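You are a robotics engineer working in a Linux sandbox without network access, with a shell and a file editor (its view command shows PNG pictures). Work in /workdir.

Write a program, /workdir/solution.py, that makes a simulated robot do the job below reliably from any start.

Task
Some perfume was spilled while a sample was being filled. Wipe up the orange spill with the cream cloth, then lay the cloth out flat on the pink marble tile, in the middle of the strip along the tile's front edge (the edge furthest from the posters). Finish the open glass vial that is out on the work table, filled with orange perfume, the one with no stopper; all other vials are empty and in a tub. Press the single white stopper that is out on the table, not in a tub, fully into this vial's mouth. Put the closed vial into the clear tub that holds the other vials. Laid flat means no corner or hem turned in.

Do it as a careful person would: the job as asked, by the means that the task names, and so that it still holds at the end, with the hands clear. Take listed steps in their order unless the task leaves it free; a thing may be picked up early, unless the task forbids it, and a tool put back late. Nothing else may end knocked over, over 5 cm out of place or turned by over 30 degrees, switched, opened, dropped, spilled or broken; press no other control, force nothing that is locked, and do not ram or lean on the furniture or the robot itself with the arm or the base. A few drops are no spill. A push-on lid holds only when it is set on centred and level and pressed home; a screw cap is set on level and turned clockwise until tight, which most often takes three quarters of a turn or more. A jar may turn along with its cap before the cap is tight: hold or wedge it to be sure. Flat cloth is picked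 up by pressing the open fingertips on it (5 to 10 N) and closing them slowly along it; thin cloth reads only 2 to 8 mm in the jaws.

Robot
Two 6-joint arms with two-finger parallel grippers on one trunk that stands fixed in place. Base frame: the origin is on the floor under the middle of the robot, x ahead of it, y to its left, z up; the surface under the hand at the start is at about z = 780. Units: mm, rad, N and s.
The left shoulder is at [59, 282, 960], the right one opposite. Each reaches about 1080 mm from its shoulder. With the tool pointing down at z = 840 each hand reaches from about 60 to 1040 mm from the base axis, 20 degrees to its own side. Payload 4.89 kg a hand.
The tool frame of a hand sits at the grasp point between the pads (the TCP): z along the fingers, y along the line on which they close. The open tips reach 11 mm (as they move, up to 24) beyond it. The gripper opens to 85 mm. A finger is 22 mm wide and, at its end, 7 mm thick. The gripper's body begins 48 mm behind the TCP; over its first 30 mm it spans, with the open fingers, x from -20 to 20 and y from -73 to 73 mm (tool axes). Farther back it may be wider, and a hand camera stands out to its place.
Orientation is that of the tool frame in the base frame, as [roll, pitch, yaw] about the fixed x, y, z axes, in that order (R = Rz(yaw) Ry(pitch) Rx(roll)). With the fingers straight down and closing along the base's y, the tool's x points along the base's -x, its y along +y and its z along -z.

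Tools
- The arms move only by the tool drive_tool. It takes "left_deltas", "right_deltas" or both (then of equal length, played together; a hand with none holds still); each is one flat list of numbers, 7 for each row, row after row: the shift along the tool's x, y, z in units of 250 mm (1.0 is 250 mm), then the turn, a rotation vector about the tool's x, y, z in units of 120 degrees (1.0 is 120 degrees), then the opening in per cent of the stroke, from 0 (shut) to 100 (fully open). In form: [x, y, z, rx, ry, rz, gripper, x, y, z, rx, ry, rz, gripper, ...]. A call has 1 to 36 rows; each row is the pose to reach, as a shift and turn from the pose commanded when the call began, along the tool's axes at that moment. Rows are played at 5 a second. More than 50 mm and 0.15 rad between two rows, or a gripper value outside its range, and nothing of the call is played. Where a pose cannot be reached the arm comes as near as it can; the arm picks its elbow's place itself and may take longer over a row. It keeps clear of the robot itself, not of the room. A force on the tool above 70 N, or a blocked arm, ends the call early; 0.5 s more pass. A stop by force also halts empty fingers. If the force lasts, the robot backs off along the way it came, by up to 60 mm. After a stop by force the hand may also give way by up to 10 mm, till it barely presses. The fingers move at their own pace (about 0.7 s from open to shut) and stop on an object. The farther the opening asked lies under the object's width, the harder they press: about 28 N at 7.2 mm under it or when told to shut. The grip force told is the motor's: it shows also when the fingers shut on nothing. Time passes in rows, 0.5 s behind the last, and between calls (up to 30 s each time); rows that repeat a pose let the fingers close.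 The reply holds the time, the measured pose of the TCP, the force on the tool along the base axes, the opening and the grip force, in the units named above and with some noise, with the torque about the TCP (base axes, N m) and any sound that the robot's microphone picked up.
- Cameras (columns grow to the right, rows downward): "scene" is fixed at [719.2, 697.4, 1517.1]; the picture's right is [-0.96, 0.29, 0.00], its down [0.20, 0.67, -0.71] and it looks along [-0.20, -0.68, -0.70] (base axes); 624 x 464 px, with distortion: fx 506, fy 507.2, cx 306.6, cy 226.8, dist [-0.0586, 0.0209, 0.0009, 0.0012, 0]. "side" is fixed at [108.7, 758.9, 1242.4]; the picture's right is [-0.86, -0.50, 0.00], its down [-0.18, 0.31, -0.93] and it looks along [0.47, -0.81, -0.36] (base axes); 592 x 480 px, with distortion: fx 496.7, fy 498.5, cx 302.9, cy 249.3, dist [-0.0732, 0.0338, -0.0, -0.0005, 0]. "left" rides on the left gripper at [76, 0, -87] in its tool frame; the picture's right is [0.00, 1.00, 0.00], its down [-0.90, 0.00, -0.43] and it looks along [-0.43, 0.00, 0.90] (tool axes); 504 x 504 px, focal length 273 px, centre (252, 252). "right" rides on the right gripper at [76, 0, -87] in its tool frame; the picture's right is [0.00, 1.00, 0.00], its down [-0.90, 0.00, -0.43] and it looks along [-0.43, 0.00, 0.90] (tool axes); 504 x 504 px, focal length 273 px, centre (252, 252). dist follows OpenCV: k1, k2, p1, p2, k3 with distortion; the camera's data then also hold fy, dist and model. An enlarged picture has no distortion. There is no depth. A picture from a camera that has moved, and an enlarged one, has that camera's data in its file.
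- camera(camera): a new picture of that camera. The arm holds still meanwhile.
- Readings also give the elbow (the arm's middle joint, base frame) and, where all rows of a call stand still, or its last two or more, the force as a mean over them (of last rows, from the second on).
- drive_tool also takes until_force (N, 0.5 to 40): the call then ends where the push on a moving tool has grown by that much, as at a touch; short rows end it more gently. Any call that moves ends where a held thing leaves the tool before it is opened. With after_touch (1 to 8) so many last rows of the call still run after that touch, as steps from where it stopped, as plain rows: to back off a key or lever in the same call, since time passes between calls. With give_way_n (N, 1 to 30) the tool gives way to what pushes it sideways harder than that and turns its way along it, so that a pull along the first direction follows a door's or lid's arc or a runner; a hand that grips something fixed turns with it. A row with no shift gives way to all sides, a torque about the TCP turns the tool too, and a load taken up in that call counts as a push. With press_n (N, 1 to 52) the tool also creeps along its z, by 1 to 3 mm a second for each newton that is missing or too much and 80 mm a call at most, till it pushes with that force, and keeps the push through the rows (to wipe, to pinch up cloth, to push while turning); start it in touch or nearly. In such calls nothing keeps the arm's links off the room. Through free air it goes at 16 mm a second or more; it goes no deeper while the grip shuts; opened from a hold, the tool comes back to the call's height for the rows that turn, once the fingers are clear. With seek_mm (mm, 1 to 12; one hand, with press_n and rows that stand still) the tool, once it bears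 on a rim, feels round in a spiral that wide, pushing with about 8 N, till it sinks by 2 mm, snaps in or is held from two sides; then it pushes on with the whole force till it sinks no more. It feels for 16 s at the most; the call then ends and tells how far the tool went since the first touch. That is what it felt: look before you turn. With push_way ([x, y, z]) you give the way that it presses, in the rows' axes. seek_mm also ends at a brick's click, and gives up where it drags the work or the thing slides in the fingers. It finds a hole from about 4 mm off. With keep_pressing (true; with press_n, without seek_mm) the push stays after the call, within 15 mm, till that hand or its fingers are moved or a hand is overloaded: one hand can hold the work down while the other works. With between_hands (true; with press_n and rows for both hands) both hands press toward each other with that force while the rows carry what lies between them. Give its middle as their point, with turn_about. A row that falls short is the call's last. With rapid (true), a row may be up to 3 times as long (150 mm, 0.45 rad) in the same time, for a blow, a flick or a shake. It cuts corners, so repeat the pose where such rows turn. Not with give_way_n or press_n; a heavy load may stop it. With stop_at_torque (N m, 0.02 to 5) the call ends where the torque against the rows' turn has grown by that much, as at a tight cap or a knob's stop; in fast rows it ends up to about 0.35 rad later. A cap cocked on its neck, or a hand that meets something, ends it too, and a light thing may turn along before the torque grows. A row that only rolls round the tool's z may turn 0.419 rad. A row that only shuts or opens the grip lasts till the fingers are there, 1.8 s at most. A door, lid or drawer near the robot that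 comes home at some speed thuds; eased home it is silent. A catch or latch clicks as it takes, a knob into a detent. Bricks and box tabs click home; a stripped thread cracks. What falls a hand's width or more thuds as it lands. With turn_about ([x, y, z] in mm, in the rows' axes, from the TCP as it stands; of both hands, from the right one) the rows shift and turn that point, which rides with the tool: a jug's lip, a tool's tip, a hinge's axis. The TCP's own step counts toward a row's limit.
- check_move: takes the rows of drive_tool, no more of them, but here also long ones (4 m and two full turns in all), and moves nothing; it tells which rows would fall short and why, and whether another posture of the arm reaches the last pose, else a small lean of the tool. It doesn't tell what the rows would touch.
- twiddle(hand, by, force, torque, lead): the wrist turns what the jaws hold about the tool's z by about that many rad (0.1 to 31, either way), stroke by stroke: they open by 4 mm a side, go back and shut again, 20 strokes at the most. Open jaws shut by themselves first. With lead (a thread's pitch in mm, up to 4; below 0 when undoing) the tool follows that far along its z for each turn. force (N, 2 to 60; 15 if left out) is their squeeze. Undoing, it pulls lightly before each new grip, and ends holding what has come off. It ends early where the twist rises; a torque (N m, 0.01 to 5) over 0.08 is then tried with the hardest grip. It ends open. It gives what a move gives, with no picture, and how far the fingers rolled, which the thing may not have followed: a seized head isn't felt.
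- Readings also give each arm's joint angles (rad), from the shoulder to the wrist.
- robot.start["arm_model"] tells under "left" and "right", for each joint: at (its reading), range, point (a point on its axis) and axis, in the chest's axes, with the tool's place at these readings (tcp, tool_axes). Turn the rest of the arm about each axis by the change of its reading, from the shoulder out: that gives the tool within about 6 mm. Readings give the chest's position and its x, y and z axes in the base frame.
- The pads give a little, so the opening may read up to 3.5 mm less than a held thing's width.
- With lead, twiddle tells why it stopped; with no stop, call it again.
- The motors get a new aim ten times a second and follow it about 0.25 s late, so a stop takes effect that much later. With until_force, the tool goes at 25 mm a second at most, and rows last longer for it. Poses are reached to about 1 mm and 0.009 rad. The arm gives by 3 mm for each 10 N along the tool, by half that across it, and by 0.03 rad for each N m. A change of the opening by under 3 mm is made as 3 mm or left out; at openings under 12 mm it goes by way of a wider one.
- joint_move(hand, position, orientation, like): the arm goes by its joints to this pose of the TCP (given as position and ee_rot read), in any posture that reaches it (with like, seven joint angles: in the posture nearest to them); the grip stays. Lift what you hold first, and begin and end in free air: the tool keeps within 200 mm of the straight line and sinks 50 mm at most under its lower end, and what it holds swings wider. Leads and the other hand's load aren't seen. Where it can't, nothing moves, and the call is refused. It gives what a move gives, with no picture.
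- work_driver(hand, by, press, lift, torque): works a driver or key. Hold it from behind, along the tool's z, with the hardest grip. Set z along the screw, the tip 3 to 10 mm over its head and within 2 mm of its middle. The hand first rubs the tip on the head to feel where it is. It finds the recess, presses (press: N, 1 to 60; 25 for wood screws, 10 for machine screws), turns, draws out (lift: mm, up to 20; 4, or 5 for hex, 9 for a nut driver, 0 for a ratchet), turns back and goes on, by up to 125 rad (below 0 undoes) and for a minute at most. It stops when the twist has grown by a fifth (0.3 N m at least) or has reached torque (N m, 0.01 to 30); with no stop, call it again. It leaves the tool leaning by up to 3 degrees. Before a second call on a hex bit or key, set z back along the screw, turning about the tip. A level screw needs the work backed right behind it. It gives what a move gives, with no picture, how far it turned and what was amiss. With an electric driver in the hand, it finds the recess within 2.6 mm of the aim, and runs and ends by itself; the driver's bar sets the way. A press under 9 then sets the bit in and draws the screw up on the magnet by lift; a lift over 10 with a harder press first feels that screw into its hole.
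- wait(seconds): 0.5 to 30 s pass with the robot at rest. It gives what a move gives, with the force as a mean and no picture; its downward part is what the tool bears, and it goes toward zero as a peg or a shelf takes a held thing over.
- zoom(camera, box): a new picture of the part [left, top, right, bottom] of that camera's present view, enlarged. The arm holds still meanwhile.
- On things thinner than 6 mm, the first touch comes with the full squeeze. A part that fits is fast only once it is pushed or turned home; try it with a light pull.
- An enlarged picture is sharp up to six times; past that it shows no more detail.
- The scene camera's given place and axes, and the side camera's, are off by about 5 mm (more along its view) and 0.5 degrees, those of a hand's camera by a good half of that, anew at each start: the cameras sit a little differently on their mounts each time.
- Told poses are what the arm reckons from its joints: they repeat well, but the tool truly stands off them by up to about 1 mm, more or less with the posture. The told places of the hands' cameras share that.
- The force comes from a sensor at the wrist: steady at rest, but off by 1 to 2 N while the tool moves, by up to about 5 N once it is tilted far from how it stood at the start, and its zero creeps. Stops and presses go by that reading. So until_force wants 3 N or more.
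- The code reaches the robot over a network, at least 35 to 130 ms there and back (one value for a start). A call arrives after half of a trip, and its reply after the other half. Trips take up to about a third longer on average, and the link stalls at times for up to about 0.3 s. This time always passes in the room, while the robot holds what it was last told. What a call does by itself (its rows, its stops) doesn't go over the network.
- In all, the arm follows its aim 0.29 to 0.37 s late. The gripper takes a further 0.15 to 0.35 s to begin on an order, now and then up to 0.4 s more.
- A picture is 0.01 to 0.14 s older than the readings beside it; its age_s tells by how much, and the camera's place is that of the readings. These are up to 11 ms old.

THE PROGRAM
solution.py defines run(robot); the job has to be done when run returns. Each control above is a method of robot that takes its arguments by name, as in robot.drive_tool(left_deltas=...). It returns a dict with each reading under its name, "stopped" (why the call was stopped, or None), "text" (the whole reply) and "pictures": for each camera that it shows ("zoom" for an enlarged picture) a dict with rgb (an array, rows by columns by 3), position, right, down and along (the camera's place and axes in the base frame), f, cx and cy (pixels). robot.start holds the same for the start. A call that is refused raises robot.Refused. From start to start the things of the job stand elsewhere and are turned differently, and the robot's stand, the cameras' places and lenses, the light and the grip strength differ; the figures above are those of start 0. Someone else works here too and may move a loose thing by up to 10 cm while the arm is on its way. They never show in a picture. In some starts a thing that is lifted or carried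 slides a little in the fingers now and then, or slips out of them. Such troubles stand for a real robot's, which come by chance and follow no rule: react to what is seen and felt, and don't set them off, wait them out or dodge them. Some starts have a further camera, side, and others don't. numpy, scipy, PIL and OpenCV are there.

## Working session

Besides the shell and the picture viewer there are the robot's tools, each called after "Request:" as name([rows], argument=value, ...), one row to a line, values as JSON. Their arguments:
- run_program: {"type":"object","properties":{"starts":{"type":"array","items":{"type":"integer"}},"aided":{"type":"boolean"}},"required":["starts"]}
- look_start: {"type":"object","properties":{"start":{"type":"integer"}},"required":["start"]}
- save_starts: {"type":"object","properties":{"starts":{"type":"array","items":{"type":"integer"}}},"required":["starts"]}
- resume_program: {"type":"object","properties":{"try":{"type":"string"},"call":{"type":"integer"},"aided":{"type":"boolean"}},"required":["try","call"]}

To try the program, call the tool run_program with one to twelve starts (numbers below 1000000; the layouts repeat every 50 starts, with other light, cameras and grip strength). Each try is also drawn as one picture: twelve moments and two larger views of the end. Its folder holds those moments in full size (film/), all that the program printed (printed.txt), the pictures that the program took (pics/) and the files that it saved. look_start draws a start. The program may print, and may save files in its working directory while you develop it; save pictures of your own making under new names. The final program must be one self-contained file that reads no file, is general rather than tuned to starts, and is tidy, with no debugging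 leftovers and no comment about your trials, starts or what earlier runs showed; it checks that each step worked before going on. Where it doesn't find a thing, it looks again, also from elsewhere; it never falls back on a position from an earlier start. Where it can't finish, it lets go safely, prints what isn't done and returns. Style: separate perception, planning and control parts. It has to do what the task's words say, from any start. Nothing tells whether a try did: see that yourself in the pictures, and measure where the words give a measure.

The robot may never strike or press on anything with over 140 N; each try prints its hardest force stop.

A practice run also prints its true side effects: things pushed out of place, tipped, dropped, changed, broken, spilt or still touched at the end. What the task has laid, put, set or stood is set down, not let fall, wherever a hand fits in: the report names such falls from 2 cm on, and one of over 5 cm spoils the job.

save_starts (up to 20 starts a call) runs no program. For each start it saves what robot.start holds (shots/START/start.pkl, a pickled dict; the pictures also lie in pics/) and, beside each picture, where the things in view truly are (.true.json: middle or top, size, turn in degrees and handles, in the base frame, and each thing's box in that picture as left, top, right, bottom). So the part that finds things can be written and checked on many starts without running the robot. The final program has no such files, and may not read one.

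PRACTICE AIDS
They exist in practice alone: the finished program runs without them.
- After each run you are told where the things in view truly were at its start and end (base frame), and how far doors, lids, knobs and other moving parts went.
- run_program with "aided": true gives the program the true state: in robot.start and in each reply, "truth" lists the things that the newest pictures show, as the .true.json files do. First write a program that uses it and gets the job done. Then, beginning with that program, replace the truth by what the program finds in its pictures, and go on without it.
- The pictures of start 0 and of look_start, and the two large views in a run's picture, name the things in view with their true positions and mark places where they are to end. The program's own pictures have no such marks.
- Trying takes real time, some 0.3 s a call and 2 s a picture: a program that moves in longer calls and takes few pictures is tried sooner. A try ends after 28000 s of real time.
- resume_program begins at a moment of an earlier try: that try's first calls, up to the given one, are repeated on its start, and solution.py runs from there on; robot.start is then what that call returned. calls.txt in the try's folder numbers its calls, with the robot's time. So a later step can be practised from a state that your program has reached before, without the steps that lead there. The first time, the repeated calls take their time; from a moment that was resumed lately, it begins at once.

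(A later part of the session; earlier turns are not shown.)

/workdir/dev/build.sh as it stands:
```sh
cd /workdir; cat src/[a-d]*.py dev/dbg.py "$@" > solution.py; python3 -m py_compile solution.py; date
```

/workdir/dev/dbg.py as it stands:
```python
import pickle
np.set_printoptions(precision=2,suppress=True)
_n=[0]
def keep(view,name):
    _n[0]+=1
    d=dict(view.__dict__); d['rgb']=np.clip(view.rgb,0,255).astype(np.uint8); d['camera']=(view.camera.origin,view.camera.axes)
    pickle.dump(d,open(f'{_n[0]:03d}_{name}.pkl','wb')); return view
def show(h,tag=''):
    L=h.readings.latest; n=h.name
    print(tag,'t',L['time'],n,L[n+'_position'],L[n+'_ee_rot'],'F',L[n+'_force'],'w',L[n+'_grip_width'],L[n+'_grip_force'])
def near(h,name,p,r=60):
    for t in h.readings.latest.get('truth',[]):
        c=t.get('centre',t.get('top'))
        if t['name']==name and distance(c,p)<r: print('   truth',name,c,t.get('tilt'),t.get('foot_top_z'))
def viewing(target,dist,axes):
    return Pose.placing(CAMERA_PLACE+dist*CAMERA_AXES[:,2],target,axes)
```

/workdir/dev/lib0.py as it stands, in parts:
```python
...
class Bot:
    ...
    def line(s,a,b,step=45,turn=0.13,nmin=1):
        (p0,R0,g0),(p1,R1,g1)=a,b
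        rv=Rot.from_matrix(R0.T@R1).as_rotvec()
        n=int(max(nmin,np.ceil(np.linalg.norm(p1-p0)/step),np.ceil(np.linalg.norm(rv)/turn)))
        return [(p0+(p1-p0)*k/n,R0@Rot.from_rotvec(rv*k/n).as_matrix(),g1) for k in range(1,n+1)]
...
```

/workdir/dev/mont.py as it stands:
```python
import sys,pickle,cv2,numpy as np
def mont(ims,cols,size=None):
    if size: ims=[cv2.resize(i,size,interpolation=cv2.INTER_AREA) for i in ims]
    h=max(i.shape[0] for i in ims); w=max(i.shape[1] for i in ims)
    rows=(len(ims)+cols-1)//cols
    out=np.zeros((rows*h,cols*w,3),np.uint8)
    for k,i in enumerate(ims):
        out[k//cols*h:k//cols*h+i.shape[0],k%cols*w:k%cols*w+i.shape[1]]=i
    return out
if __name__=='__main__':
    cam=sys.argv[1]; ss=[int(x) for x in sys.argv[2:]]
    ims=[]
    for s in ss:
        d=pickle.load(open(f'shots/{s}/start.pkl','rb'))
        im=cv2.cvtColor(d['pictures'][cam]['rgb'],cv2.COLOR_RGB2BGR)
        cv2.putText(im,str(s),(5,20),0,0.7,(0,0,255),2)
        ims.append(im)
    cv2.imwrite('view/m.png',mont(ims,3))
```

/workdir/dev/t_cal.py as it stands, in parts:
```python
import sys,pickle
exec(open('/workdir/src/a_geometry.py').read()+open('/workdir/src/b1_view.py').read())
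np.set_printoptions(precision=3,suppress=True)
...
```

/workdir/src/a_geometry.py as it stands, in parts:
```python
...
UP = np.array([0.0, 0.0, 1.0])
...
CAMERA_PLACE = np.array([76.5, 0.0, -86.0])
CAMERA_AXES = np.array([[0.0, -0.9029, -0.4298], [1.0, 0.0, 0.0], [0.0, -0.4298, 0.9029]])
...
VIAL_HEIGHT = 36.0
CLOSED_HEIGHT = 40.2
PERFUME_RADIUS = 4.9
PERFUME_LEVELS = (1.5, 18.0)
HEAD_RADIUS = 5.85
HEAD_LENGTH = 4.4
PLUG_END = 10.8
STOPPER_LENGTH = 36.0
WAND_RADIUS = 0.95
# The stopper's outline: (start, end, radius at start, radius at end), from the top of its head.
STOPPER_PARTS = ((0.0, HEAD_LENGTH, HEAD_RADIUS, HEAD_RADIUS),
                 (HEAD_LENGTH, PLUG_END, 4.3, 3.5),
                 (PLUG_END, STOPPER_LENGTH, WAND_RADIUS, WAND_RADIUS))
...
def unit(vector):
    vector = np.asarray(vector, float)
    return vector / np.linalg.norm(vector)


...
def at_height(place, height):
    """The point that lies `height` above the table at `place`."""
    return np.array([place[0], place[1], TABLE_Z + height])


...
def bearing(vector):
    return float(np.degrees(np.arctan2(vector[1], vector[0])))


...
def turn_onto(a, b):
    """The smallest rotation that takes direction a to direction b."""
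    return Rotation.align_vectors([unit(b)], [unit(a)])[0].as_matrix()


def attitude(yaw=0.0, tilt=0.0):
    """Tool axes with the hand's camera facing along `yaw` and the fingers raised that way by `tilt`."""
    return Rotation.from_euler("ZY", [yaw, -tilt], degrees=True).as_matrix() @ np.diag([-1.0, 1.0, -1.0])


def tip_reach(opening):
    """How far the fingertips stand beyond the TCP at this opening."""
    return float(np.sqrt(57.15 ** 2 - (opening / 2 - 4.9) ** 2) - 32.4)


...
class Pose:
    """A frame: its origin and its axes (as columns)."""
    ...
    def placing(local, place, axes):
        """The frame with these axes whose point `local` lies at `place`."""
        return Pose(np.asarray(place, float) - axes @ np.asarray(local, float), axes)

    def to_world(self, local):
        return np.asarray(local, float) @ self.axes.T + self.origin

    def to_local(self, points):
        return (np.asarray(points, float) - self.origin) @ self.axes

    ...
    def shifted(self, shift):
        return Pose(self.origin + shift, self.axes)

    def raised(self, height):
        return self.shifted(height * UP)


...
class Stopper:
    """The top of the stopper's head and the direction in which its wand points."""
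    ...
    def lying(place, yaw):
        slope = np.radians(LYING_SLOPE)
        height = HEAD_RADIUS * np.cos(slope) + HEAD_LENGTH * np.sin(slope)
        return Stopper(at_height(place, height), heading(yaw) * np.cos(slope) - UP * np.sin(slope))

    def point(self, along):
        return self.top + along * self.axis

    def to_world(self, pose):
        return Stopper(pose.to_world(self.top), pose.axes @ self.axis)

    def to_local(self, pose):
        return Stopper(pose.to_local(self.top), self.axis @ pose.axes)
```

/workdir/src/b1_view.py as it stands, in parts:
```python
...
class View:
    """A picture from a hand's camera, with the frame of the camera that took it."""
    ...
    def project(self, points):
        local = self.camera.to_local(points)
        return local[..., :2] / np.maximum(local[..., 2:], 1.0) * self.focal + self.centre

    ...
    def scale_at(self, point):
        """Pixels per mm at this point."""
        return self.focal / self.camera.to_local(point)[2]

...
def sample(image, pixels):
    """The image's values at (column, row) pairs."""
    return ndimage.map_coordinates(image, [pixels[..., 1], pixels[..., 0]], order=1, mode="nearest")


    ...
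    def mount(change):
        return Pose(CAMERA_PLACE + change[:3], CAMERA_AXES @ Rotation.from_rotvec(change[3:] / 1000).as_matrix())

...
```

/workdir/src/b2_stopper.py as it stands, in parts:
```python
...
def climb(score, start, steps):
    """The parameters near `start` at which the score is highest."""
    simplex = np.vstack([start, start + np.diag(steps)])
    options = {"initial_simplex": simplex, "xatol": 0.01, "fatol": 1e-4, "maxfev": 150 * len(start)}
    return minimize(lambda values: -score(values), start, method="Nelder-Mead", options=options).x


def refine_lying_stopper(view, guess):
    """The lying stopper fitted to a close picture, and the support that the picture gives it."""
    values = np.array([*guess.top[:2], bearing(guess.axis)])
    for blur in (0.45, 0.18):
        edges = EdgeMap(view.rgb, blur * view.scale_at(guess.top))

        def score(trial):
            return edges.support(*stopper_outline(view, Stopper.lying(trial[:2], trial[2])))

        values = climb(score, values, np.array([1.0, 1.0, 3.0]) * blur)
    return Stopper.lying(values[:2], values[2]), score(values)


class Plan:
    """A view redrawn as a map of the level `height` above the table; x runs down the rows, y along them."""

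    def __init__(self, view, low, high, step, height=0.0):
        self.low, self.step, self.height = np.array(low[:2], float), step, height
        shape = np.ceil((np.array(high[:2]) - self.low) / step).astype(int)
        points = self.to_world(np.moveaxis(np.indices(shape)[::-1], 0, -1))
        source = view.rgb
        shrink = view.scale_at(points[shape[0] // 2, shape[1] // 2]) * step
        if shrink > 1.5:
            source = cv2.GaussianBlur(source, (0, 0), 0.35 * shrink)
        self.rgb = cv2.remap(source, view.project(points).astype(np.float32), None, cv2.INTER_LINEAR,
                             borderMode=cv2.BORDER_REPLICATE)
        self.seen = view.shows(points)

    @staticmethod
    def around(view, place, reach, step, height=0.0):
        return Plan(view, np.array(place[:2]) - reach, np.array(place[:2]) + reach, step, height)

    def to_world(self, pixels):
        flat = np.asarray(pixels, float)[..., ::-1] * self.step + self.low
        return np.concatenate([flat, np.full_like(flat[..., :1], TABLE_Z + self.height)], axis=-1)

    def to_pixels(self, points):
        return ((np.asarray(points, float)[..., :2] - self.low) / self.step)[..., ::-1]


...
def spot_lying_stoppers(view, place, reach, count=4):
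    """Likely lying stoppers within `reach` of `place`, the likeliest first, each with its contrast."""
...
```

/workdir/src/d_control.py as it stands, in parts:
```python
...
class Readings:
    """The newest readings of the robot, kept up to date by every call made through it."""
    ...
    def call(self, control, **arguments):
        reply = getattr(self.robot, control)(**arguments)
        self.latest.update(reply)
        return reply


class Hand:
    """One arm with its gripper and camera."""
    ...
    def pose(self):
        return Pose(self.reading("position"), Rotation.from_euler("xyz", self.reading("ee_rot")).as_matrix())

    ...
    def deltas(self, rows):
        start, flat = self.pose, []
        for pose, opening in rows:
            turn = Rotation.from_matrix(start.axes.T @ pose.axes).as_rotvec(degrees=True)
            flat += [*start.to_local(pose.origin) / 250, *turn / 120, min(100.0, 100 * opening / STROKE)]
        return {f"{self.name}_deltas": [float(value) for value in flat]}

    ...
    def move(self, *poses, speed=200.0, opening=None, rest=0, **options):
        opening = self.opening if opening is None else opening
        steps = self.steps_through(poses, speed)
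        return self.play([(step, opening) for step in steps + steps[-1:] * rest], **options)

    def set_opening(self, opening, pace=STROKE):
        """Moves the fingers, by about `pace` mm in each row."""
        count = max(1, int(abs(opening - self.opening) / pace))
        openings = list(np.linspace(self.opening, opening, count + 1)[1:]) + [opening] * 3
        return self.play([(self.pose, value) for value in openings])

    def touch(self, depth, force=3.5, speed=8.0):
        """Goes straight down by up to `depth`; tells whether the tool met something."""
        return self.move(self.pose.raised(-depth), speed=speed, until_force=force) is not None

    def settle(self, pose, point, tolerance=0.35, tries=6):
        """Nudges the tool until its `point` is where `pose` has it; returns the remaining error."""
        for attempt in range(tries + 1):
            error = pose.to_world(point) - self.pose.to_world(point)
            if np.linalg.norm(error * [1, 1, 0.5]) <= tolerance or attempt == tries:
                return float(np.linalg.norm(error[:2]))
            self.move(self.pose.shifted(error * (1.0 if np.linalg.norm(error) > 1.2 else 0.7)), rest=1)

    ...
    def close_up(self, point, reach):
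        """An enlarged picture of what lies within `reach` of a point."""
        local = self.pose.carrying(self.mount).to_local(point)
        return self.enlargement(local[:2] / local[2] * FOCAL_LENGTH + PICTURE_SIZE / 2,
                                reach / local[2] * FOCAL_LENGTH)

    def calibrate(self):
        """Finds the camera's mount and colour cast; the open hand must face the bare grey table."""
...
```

View /workdir/view/m.jpg

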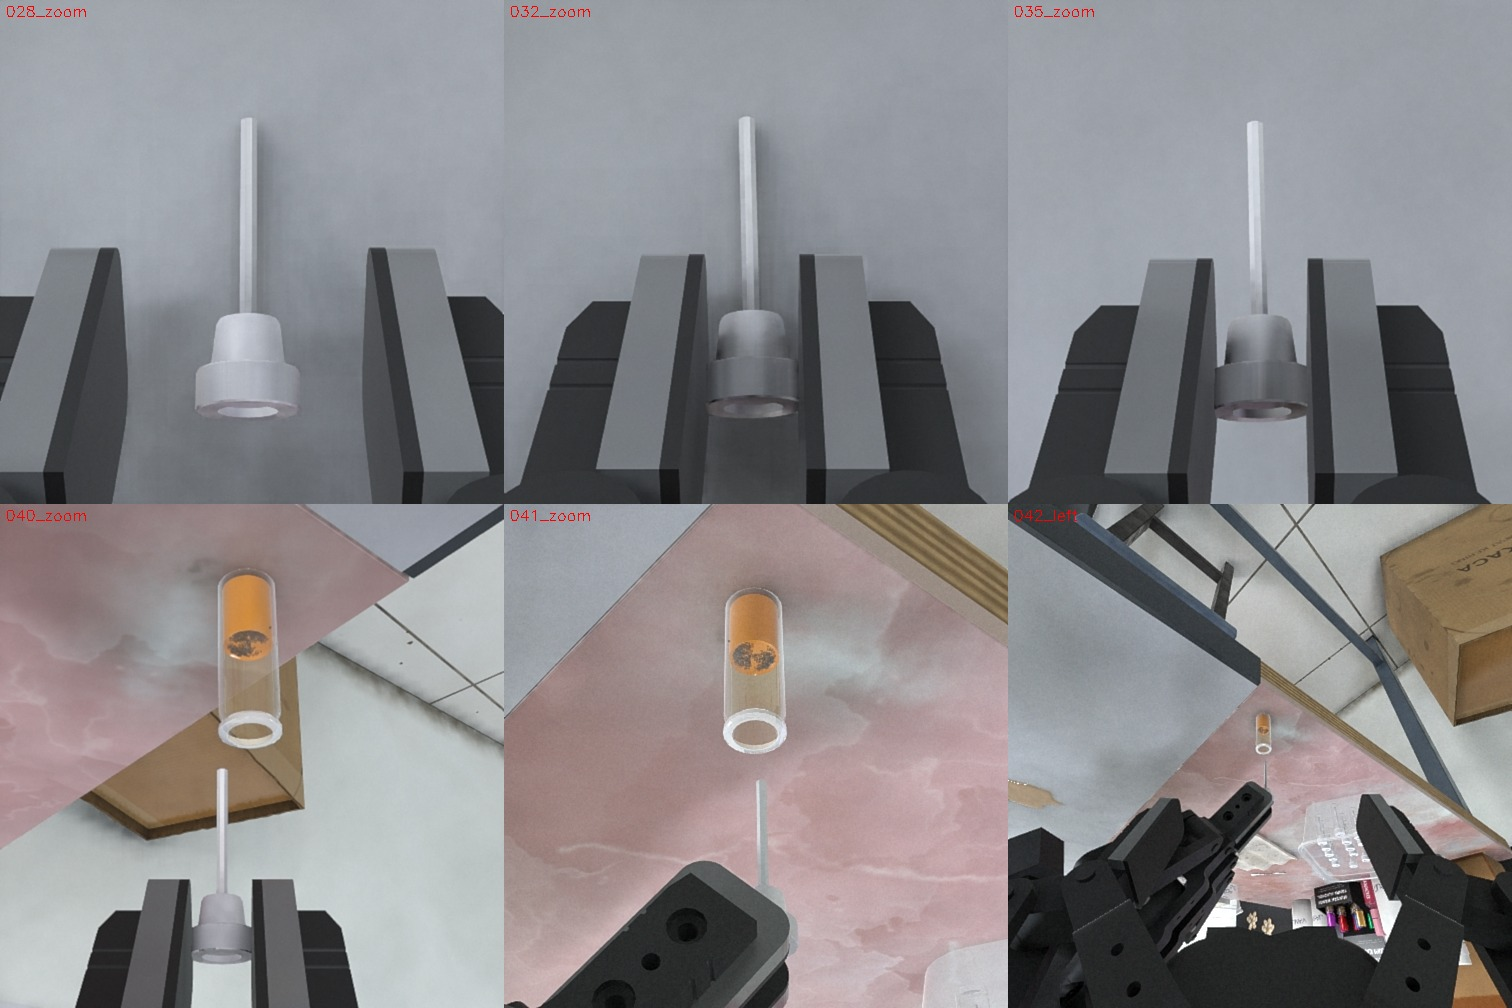

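View /workdir/runs/009_start0/film.png

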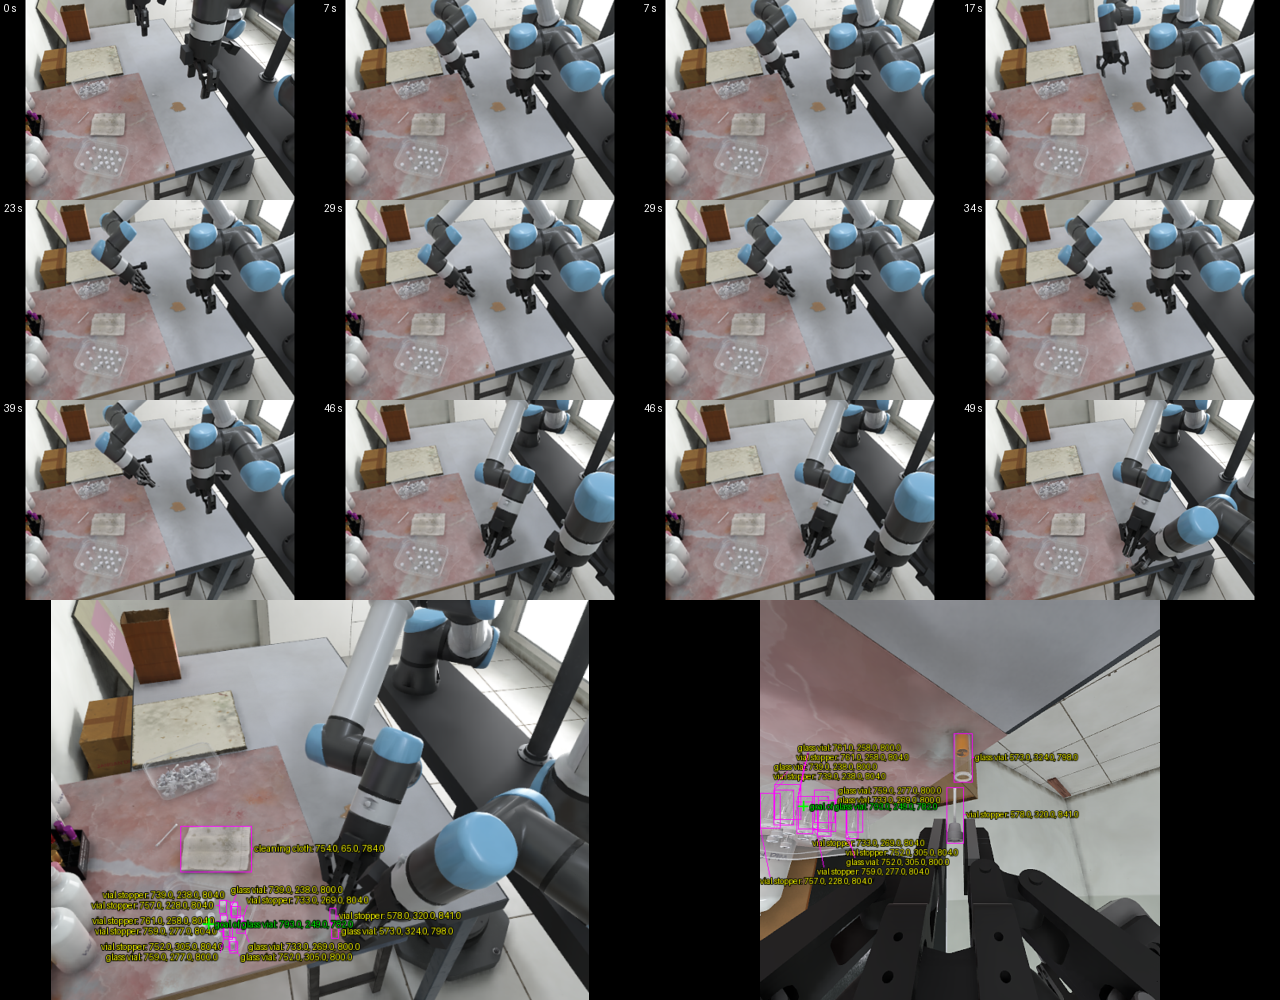

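```bash
cd /workdir
cat > src/b2_fit.py <<'E'
STROKE_POINTS = 8


def side_strokes(view, top, axis, span, radii, pieces):
    """Both silhouette lines of a round part, cut into strokes: (points, outward directions)."""
    across = unit(np.cross(axis, top + span[0] * axis - view.camera.origin))
    share = np.linspace(0, 1, pieces * STROKE_POINTS)[:, None]
    middle = top + (span[0] + share * (span[1] - span[0])) * axis
    radius = radii[0] + share * (radii[1] - radii[0])
    return (np.vstack([middle + radius * across, middle - radius * across]),
            np.repeat([across, -across], len(share), axis=0))


def end_strokes(view, centre, outward, radius, pieces, spread=0.9):
    """The arc that a round end shows as its silhouette, cut into strokes."""
    toward = view.camera.origin - centre
    across = unit(np.cross(outward, toward))
    depth = unit(np.cross(across, outward))
    depth *= -np.sign(depth @ toward) * np.sign(outward @ toward)
    arc = np.linspace(-spread, spread, pieces * STROKE_POINTS)[:, None]
    radial = np.sin(arc) * across + np.cos(arc) * depth
    return centre + radius * radial, radial + 0.3 * outward


def ring_strokes(centre, radius, pieces):
    """A level circle, cut into strokes."""
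    arc = np.linspace(0, 2 * np.pi, pieces * STROKE_POINTS, endpoint=False)
    radial = np.c_[np.cos(arc), np.sin(arc), 0 * arc]
    return centre + radius * radial, radial


class Edges:
    """Tells how well strokes lie on the edges of a picture; `blur` is in mm at the point `near`."""

    def __init__(self, view, near, blur, channels=None, scale=25.0):
        self.view, self.scale = view, scale
        sigma = max(blur * view.scale_at(near), 0.6)
        smooth = np.atleast_3d(cv2.GaussianBlur(view.rgb if channels is None else channels, (0, 0), sigma))
        self.slopes = np.dstack(np.gradient(smooth, axis=(1, 0))) * np.float32(2.5 * sigma)

    def steps(self, *strokes):
        """For each stroke and channel, by how much the inside exceeds the outside."""
        points, outward = (np.vstack(part) for part in zip(*strokes))
        pixels = self.view.project(points)
        normals = self.view.project(points + 0.1 * outward) - pixels
        normals /= np.linalg.norm(normals, axis=1, keepdims=True) + 1e-9
        slopes = sample(self.slopes, pixels).reshape(len(pixels), 2, -1)
        across = -np.einsum("nkc,nk->nc", slopes, normals)
        return across.reshape(-1, STROKE_POINTS, across.shape[1]).mean(axis=1)

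    def support(self, *strokes):
        """From 0 (no edge under the strokes) to 1 (a strong one under all of them)."""
        step = np.linalg.norm(self.steps(*strokes), axis=1)
        return float(np.mean(step / (step + self.scale)))

    def signed_support(self, *strokes):
        """Like support, but only an inside that exceeds the outside counts."""
        step = self.steps(*strokes).mean(axis=1)
        return float(np.mean(step / (np.abs(step) + self.scale)))


def climb(score, start, steps):
    """The parameters near `start` at which the score is highest."""
    simplex = np.vstack([start, start + np.diag(steps)])
    options = {"initial_simplex": simplex, "xatol": 0.01, "fatol": 1e-4, "maxfev": 120 * len(start)}
    return minimize(lambda values: -score(values), start, method="Nelder-Mead", options=options).x


def wand_strokes(view, stopper, start=PLUG_END + 0.5):
    return [side_strokes(view, stopper.top, stopper.axis, (start, STOPPER_LENGTH - 0.5), (WAND_RADIUS,) * 2, 4),
            end_strokes(view, stopper.point(STOPPER_LENGTH), stopper.axis, WAND_RADIUS, 1)]


def plug_strokes(view, stopper):
    return [side_strokes(view, stopper.top, stopper.axis, (HEAD_LENGTH + 1, PLUG_END - 1), PLUG_RADII, 2)]


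def head_strokes(view, stopper):
    return [side_strokes(view, stopper.top, stopper.axis, (0.4, HEAD_LENGTH - 0.4), (HEAD_RADIUS,) * 2, 1),
            end_strokes(view, stopper.top, -stopper.axis, HEAD_RADIUS, 3)]


def refine_lying_stopper(view, guess):
    """The lying stopper fitted to a close picture, and the support that the picture gives it."""
    values = np.array([*guess.top[:2], bearing(guess.axis)])
    for blur in (0.45, 0.18):
        edges = Edges(view, guess.top, blur)

        def score(trial):
            stopper = Stopper.lying(trial[:2], trial[2])
            return edges.support(*head_strokes(view, stopper), *plug_strokes(view, stopper),
                                 *wand_strokes(view, stopper))

        values = climb(score, values, np.array([1.0, 1.0, 3.0]) * blur)
    return Stopper.lying(values[:2], values[2]), score(values)


def orangeness(rgb):
    """High for the perfume, about zero for grey, white and pink."""
    red, green, blue = np.moveaxis(rgb, -1, 0)
    return 255 * np.minimum(green - blue, 1.5 * (red - green)) / (red + 30)


def perfume_strokes(view, place):
    foot = at_height(place, 0.0)
    low, high = PERFUME_LEVELS
    return [side_strokes(view, foot, UP, (low + 1, high - 3), (PERFUME_RADIUS,) * 2, 3),
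            end_strokes(view, foot + low * UP, -UP, PERFUME_RADIUS, 3)]


def refine_vial(view, guess, closed=False):
    """The place of the standing vial fitted to a close picture, and the support that the picture gives it."""
    place = np.array(guess[:2], float)
    orange = orangeness(view.rgb)
    for blur in (1.6, 0.6, 0.2):
        perfume = Edges(view, at_height(place, 10), blur, orange)
        glass = Edges(view, at_height(place, VIAL_HEIGHT), blur)

        def score(trial):
            if closed:
                top = [ring_strokes(at_height(trial, CLOSED_HEIGHT), HEAD_RADIUS, 10)]
            else:
                top = [ring_strokes(at_height(trial, VIAL_HEIGHT), radius, 8) for radius in RIM_RADII]
            return 0.75 * perfume.signed_support(*perfume_strokes(view, trial)) + 0.25 * glass.support(*top)

        place = climb(score, place, [1.5 * blur] * 2)
    return place, score(place)


E
python3 - <<'E'
import re
s=open('/workdir/src/b2_stopper.py').read()
i=s.index('class Plan:')
open('/workdir/src/b3_plan.py','w').write(s[i:])
import os; os.remove('/workdir/src/b2_stopper.py')
p='/workdir/src/b1_view.py'; s=open(p).read()
s=s.replace('''    """The image's values at (column, row) pairs."""
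    return ndimage.map_coordinates(image, [pixels[..., 1], pixels[..., 0]], order=1, mode="nearest")
''','''    """The image's values, interpolated at an array of (column, row) pairs."""
    spots = np.clip(pixels, 0, np.array(image.shape[1::-1]) - 1.001)
    column, row = spots[..., 0].astype(int), spots[..., 1].astype(int)
    right, down = (np.reshape(spots[..., k] % 1, column.shape + (1,) * (image.ndim - 2)) for k in (0, 1))
    return ((image[row, column] * (1 - right) + image[row, column + 1] * right) * (1 - down)
            + (image[row + 1, column] * (1 - right) + image[row + 1, column + 1] * right) * down)
''')
open(p,'w').write(s)
p='/workdir/src/a_geometry.py'; s=open(p).read()
s=s.replace("PERFUME_RADIUS = 4.9","RIM_RADII = (4.3, 5.9)\nPERFUME_RADIUS = 4.9")
s=s.replace("WAND_RADIUS = 0.95\n","WAND_RADIUS = 0.95\nPLUG_RADII = (4.2, 3.65)\n")
open(p,'w').write(s)
E
cat > dev/off.py <<'E'
import glob,pickle,sys,time
sys.path.insert(0,'/workdir/dev')
for _f in sorted(glob.glob('/workdir/src/[a-d]*.py')): exec(compile(open(_f).read() if _f.endswith('geometry.py') else open(_f).read(),_f,'exec'))
from mont import mont
np.set_printoptions(precision=2,suppress=True)
def load(f):
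    d=pickle.load(open(f,'rb')); v=View.__new__(View); v.__dict__.update(d); v.rgb=v.rgb.astype(np.float32); v.camera=Pose(*d['camera']); return v
def bgr(a,k=1):
    a=np.clip(a,0,255).astype(np.uint8)
    a=cv2.cvtColor(a,cv2.COLOR_RGB2BGR if a.ndim==3 else cv2.COLOR_GRAY2BGR)
    return cv2.resize(a,None,fx=k,fy=k,interpolation=cv2.INTER_CUBIC) if k!=1 else a
def dots(im,px,col=(0,0,255),k=1,r=0):
    for u,v in np.reshape(px,(-1,2)): cv2.circle(im,(int(round((u+.5)*k-.5)),int(round((v+.5)*k-.5))),r,col,-1)
def draw(im,view,strokes,col=(0,0,255),k=1):
    for p,_ in strokes: dots(im,view.project(p),col,k)
def out(ims,cols,name='m'): cv2.imwrite(f'/workdir/view/{name}.jpg',mont(ims,cols),[1,93])
E
cat > dev/t_v.py <<'E'
exec(open('/workdir/dev/off.py').read())
ims=[]
for f in sorted(glob.glob('/workdir/runs/009_start0/*_st.pkl')):
    v=load(f); g,c=spot_lying_stoppers(v,[510,-49],30,1)[0]; st,sup=refine_lying_stopper(v,g); print(st.top,bearing(st.axis),sup)
im=bgr(v.rgb,2); draw(im,v,head_strokes(v,st)+plug_strokes(v,st)+wand_strokes(v,st),k=2); ims.append(im[150:850,300:750])
for f in glob.glob('/workdir/runs/009_start0/*_[rl].pkl'):
    v=load(f); t=time.time(); p,s=refine_vial(v,[575,322]); print(p,s,time.time()-t)
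    im=bgr(v.rgb,3); draw(im,v,perfume_strokes(v,p)+[ring_strokes(at_height(p,36),r,8) for r in RIM_RADII],(255,0,0),k=3); ims.append(im[130:830,550:950])
    o=Edges(v,at_height(p,10),0.2,orangeness(v.rgb)); g=Edges(v,at_height(p,36),0.15)
    print([ (round(r,1),round(o.signed_support(side_strokes(v,at_height(p,0),UP,(3,14),(r,r),3)),2)) for r in np.arange(4.3,5.3,.1)])
    print([ (round(z,1),round(o.signed_support(end_strokes(v,at_height(p,z),-UP,4.8,3)),2)) for z in np.arange(0,3,.3)])
    ims.append(bgr(orangeness(v.rgb)*2+60,3)[130:830,550:950])
out(ims,5)
E
python3 dev/t_v.py | sed 's/np.float64//g'
```

```text
[526.86 -54.62 786.45] 162.7614437736355 0.6794282977382121
[526.57 -54.42 786.45] 162.8246158165433 0.6394017822341734
[526.39 -55.1  786.45] 162.72340777921 0.6545127239572188
[526.01 -54.69 786.45] 162.67034140249817 0.6058228892625572
[573.64 324.29] 0.5365455828828246 0.09394359588623047
[((4.3), 0.34), ((4.4), 0.38), ((4.5), 0.41), ((4.6), 0.45), ((4.7), 0.48), ((4.8), 0.5), ((4.9), 0.51), ((5.0), 0.51), ((5.1), 0.49), ((5.2), 0.46)]
[((0.0), 0.05), ((0.3), 0.11), ((0.6), 0.25), ((0.9), 0.43), ((1.2), 0.54), ((1.5), 0.55), ((1.8), 0.5), ((2.1), 0.38), ((2.4), 0.23), ((2.7), 0.13)]
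[573.03 323.57] 0.5344756730566618 0.09270191192626953
[((4.3), 0.27), ((4.4), 0.31), ((4.5), 0.36), ((4.6), 0.4), ((4.7), 0.43), ((4.8), 0.46), ((4.9), 0.47), ((5.0), 0.47), ((5.1), 0.46), ((5.2), 0.44)]
[((0.0), 0.09), ((0.3), 0.16), ((0.6), 0.28), ((0.9), 0.42), ((1.2), 0.5), ((1.5), 0.51), ((1.8), 0.47), ((2.1), 0.37), ((2.4), 0.24), ((2.7), 0.14)]
```

View /workdir/view/m.jpg

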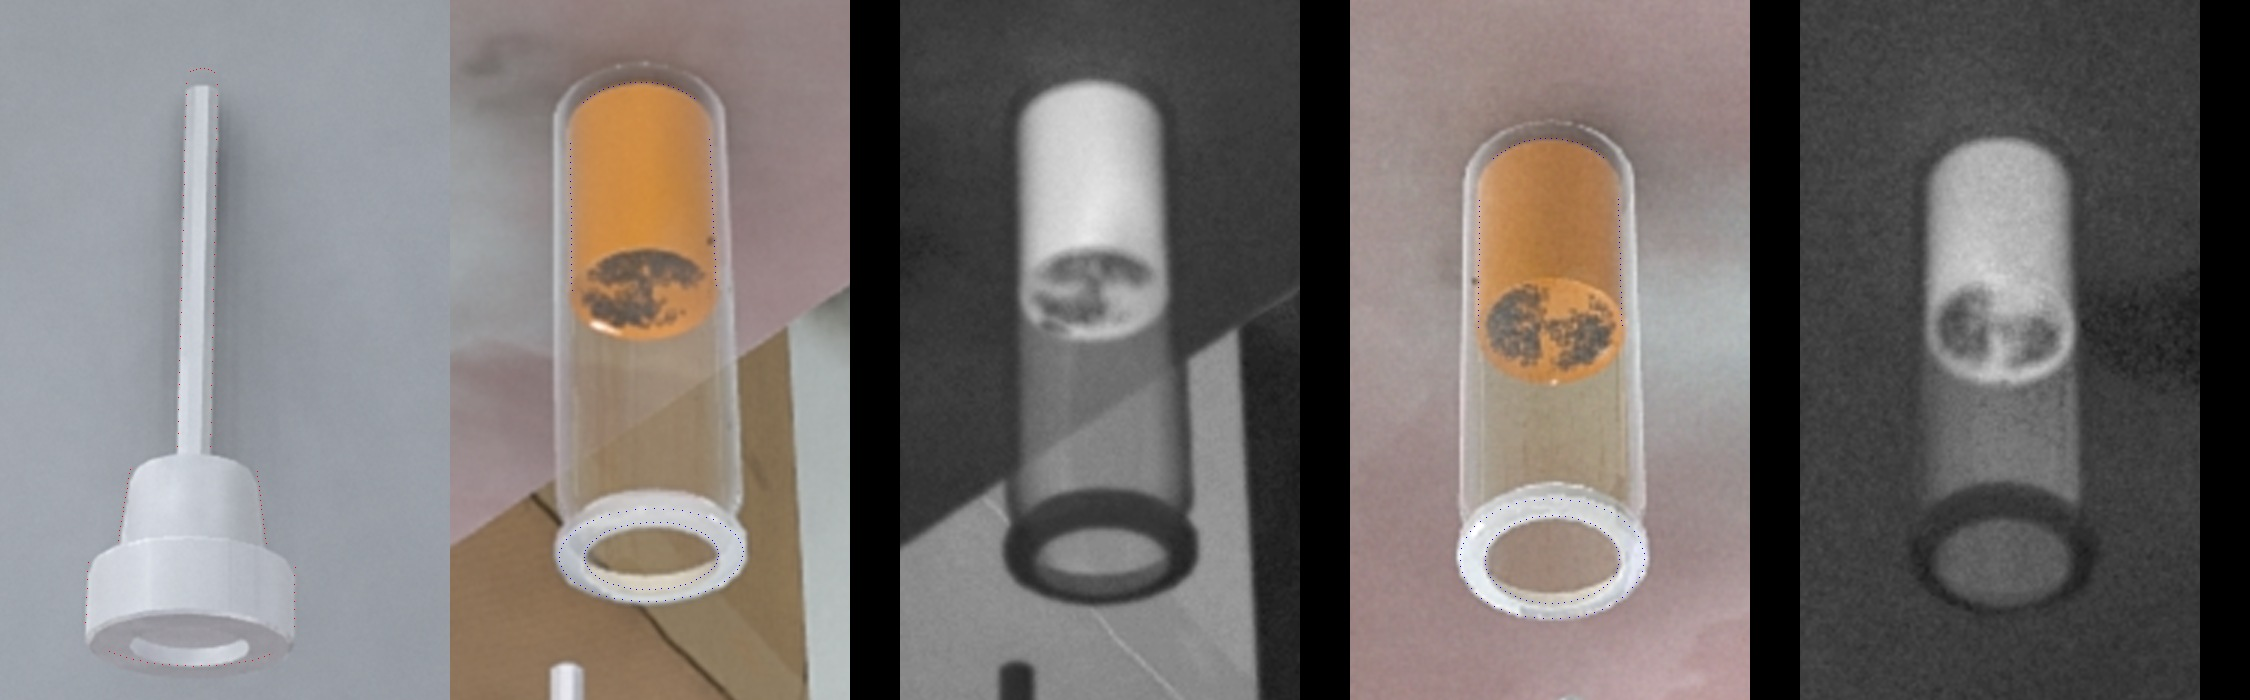

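```bash
cd /workdir; cat > dev/t_v.py <<'E'
exec(open('/workdir/dev/off.py').read())
ims=[]
for f in sorted(glob.glob('/workdir/runs/009_start0/*_st.pkl'))[:2]:
    v=load(f); g,c=spot_lying_stoppers(v,[510,-49],30,1)[0]; st,sup=refine_lying_stopper(v,g); print(st.top,bearing(st.axis),sup)
    ac=unit(np.cross(st.axis,UP))
    s,t=np.meshgrid(np.arange(-2,38,1/30),np.arange(-7,7,1/30))
    im=bgr((sample(v.rgb,v.project(st.top+s[...,None]*st.axis+t[...,None]*ac))-110)*2)
    for k in range(0,40): cv2.line(im,(k*30,0),(k*30,12 if (k-2)%5 else 30),(0,0,255))
    for k in range(0,14): cv2.line(im,(0,k*30),(20,k*30),(0,0,255))
    ims.append(im)
out(ims,1)
E
python3 dev/t_v.py
```

```text
[526.86 -54.62 786.45] 162.7614437736355 0.6794282977382121
[526.57 -54.42 786.45] 162.8246158165433 0.6394017822341734
```

View /workdir/view/m.jpg

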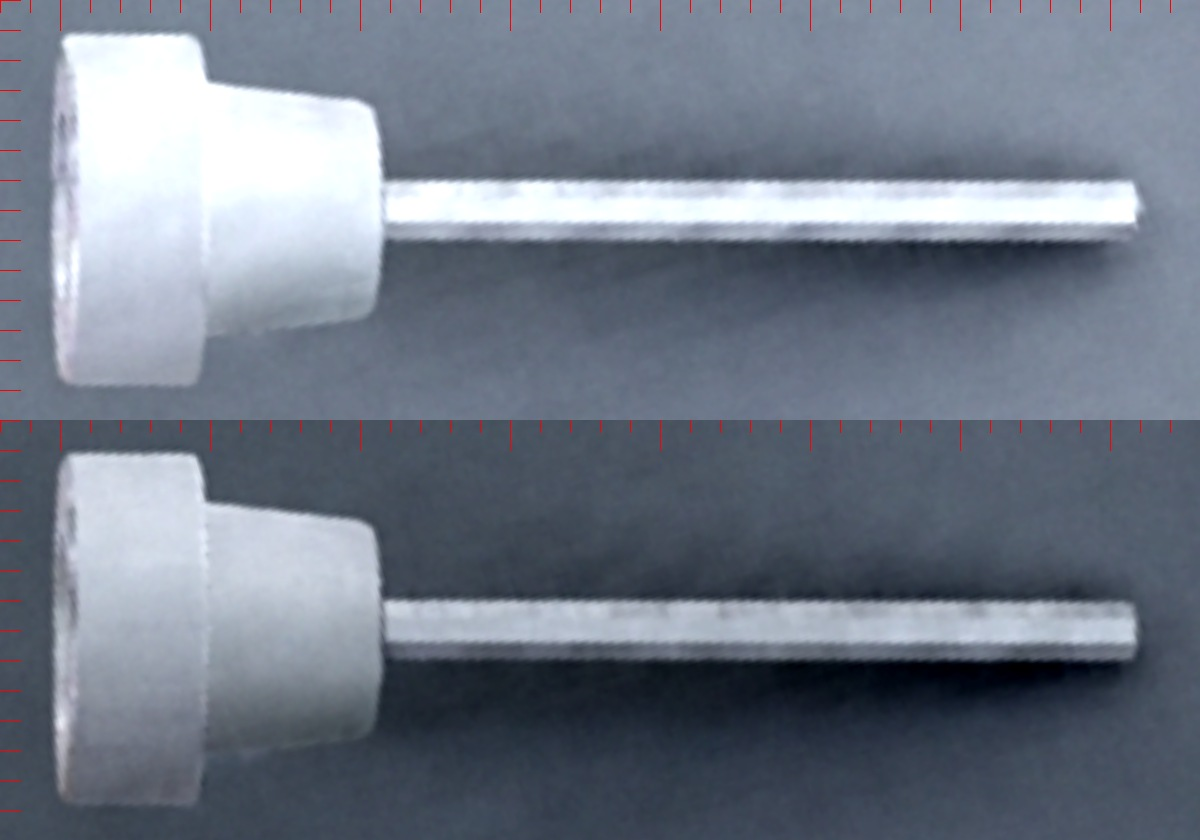

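```bash
cd /workdir; python3 - <<'E'
p='/workdir/src/a_geometry.py'; s=open(p).read()
s=s.replace("HEAD_LENGTH = 4.4","HEAD_LENGTH = 4.6").replace("PLUG_END = 10.8","PLUG_END = 10.5").replace("STOPPER_LENGTH = 36.0","STOPPER_LENGTH = 35.9").replace("WAND_RADIUS = 0.95","WAND_RADIUS = 1.0").replace("PLUG_RADII = (4.2, 3.65)","PLUG_RADII = (4.15, 3.8)").replace("4.3, 3.5)","4.25, 3.7)")
open(p,'w').write(s)
E
cat > src/b4_held.py <<'E'
def trace_wand(view, guess, swing=30.0, slide=5.0):
    """The held stopper as this view alone shows it, level with the guess in depth, and its support."""
    step = 0.125
    across = unit(np.cross(guess.axis, guess.top - view.camera.origin))
    along, aside = np.arange(0, 48, step), np.arange(-slide - 4, slide + 4, step)
    smooth = cv2.GaussianBlur(view.rgb, (0, 0), max(0.6, step * view.scale_at(guess.top)))
    edge = int(WAND_RADIUS / step)

    def strip(angle, lengths):
        axis = guess.axis * np.cos(np.radians(angle)) + across * np.sin(np.radians(angle))
        points = guess.top + lengths[:, None, None] * axis + aside[:, None] * across
        return axis, sample(smooth, view.project(points))

    def best_line(angle):
        profiles = strip(angle, np.linspace(15, 31, 32))[1].reshape(4, 8, len(aside), 3).mean(axis=1)
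        steps = np.linalg.norm(profiles[:, 4:] - profiles[:, :-4], axis=2)
        strength = np.pad(steps / (steps + 15.0), ((0, 0), (2, 2)))
        both = np.sqrt(np.roll(strength, edge, axis=1) * np.roll(strength, -edge, axis=1)).mean(axis=0)
        both[np.abs(aside) > slide] = 0
        return both.max(), angle, int(np.argmax(both))

    angle = max(best_line(angle) for angle in np.arange(-swing, swing + 1, 1.0))[1]
    _, angle, column = max(best_line(angle + change) for change in np.arange(-0.8, 0.9, 0.2))
    axis, band = strip(angle, along)
    core = band[:, column - edge:column + edge + 1]
    flanks = (band[:, column - edge - 5] + band[:, column + edge + 5])[:, None] / 2
    relief = (core - flanks).reshape(len(along), -1)
    drop = np.linalg.norm(ndimage.gaussian_filter1d(core.reshape(len(along), -1), 2, axis=0, order=1), axis=1)
    presence = np.linalg.norm(ndimage.gaussian_filter1d(relief, 3, axis=0), axis=1)
    ending = drop * np.clip(1 - np.roll(presence, -10) / (np.roll(presence, 10) + 1), 0, 1)
    ending[np.abs(along - STOPPER_LENGTH) > 7] = 0
    tip = guess.top + along[np.argmax(ending)] * axis + aside[column] * across
    edges = Edges(view, tip, 0.15, scale=15.0)

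    def placed(values):
        turned = unit(axis + values[0] / 20 * across)
        return Stopper(tip + values[1] * across + (values[2] - STOPPER_LENGTH) * turned, turned)

    def score(values):
        return edges.support(*wand_strokes(view, placed(values), start=14.0))

    values = climb(score, np.zeros(3), [0.15, 0.15, 0.15])
    return placed(values), score(values)


def merge_stoppers(views, traces):
    """The stopper in space, from what two views from different sides show of it."""
    planes = [unit(np.cross(trace.axis, trace.top - view.camera.origin)) for view, trace in zip(views, traces)]
    axis = unit(np.cross(*planes))
    axis *= np.sign(axis @ traces[0].axis)
    rows, sides = [], []
    for view, trace, plane, weight in zip(views, traces, planes, (0.02, 0.01)):
        tip = trace.point(STOPPER_LENGTH)
        lengthwise = unit(np.cross(plane, tip - view.camera.origin)) * weight
        rows += [plane, lengthwise]
        sides += [plane @ tip, lengthwise @ tip]
    tip = np.linalg.lstsq(np.array(rows), np.array(sides), rcond=None)[0]
    return Stopper(tip - STOPPER_LENGTH * axis, axis)


def cross_bearings(views, places):
    """The place on the table where the views' lines of sight to their own estimates cross."""
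    normals = [np.cross(unit(np.r_[place - view.camera.origin[:2], 0]), UP)[:2] for view, place in zip(views, places)]
    return np.linalg.solve(normals, [normal @ place for normal, place in zip(normals, places)])


E
cat > dev/t_v.py <<'E'
exec(open('/workdir/dev/off.py').read())
vs=[load(glob.glob(f'/workdir/runs/009_start0/*_{c}.pkl')[0]) for c in 'rl']
g=Stopper(np.array([576.5,322,861.]),unit([0.1,-0.05,-1]))
t=time.time(); tr=[trace_wand(v,g) for v in vs]; print(tr,time.time()-t)
st=merge_stoppers(vs,[t[0] for t in tr]); print(st,st.point(18))
print(cross_bearings(vs,[refine_vial(v,[575,322])[0] for v in vs]))
E
python3 dev/t_v.py
cat > dev/e7.py <<'E'
def measure(R,L,held,V,tag):
    g=held.to_world(R.pose)
    vs=[keep(h.close_up(at_height(V,40),46),tag+h.name[0]) for h in (R,L)]
    pl=[refine_vial(v,V) for v in vs]
    V=cross_bearings(vs,[p[0] for p in pl])
    for v,p in zip(vs,pl): v.camera=v.camera.shifted(np.r_[V-p[0],0])
    tr=[trace_wand(v,g) for v in vs]
    st=merge_stoppers(vs,[t[0] for t in tr])
    print(tag,'vial',V,pl,'\n  st',st,'tips',[t[0].point(36) for t in tr],[round(t[1],2) for t in tr],'held',st.to_local(R.pose))
    return st.to_local(R.pose),V
def upright(held,axes,V,along,height):
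    axes=turn_onto(axes@held.axis,-UP)@axes
    return Pose.placing(held.point(along),at_height(V,height),axes)
def run(robot):
    rd=Readings(robot); L,R=Hand(rd,'left'),Hand(rd,'right')
    for h,y in((R,-170),(L,200)):
        h.move(Pose(np.array([400,y,950.]),attitude(0,-10)),rest=1)
        print(h.calibrate(),h.mount.origin-CAMERA_PLACE,Rotation.from_matrix(CAMERA_AXES.T@h.mount.axes).as_rotvec()*1000)
    S=np.array([510,-49,783.]); V=np.array([573,324.])
    R.move(viewing(S,200,attitude(-17,-30)),rest=1)
    v=keep(R.close_up(S,30),'st')
    g,c=spot_lying_stoppers(v,S,30,1)[0]; st,sup=refine_lying_stopper(v,g)
    R.set_opening(26)
    axes=attitude(bearing(st.axis)+180,-41)
    corner=np.array([-11,0,tip_reach(12)])
    goal=Pose.placing(corner,at_height(st.point(0.7),0),axes)
    R.move(goal.raised(15)); R.move(goal.raised(4),speed=40); print(R.settle(goal.raised(4),corner))
    print(R.touch(7)); show(R,'touch')
    R.set_opening(7,pace=4); show(R,'closed')
    held=st.to_local(R.pose); print(held)
    R.move(R.pose.raised(60),speed=60); show(R,'up')
    L.move(Pose(np.array([420,520,1000.]),attitude(-60,0)))
    axes=attitude(40,40)
    R.move(Pose(np.array([520,150,900.]),axes),upright(held,axes,V,36,48),rest=1); show(R,'above')
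    L.move(viewing(at_height(V,40),280,attitude(-50,35)),rest=1); show(L)
    held,V=measure(R,L,held,V,'m1')
    R.move(upright(held,axes,V,36,44),rest=1)
    held,V=measure(R,L,held,V,'m2')
    def snap(tag):
        keep(R.close_up(at_height(V,30),32),tag+'r'); keep(L.close_up(at_height(V,30),32),tag+'l'); show(R,tag); near(R,'vial stopper',V); near(R,'glass vial',V)
    goal=upright(held,axes,V,PLUG_END,37.5); pt=held.point(PLUG_END)
    R.move(goal,speed=25,rest=1); print('settle',R.settle(goal,pt,0.25),R.pose.to_world(pt)-at_height(V,36)); snap('pre')
    print(R.move(goal.raised(-5),speed=5,until_force=3,rest=1),R.pose.to_world(pt)-at_height(V,36)); snap('in')
    R.set_opening(24,pace=4); snap('open')
    R.move(R.pose.shifted(-40*R.pose.axes[:,2]+20*UP),speed=50); snap('back')
    R.set_opening(0)
    tipc=np.array([0,0,tip_reach(0)])
    goal=Pose.placing(tipc,at_height(V,50),attitude(40,0))
    R.move(goal.raised(25),goal,speed=80,rest=1); R.settle(goal,tipc); snap('over')
    print(R.touch(14,speed=5),R.pose.to_world(tipc)-at_height(V,0)); snap('touch')
    for f in (8,16,25,35):
        r=rd.call('drive_tool',**R.deltas([(R.pose,0)]*10),press_n=f); print(f,r['stopped'],[l for l in r['text'].split('\n') if not l.startswith(('left_','right_','chest'))],R.pose.to_world(tipc)-at_height(V,0)); show(R)
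        keep(L.close_up(at_height(V,30),32),f'p{f}')
    R.move(R.pose.raised(30),speed=30); snap('end')
E
sh dev/build.sh dev/e7.py
```

```text
[(Stopper(top=array([577.37, 321.19, 858.46]), axis=array([ 0.05,  0.01, -1.  ])), 0.645329636653552), (Stopper(top=array([576.48, 321.58, 857.85]), axis=array([ 0.06, -0.08, -0.99])), 0.6110853720350522)] 0.19281530380249023
Stopper(top=array([577.04, 320.94, 859.57]), axis=array([ 0.01, -0.03, -1.  ])) [577.27 320.48 841.58]
[572.95 323.67]
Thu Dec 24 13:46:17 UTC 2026
```

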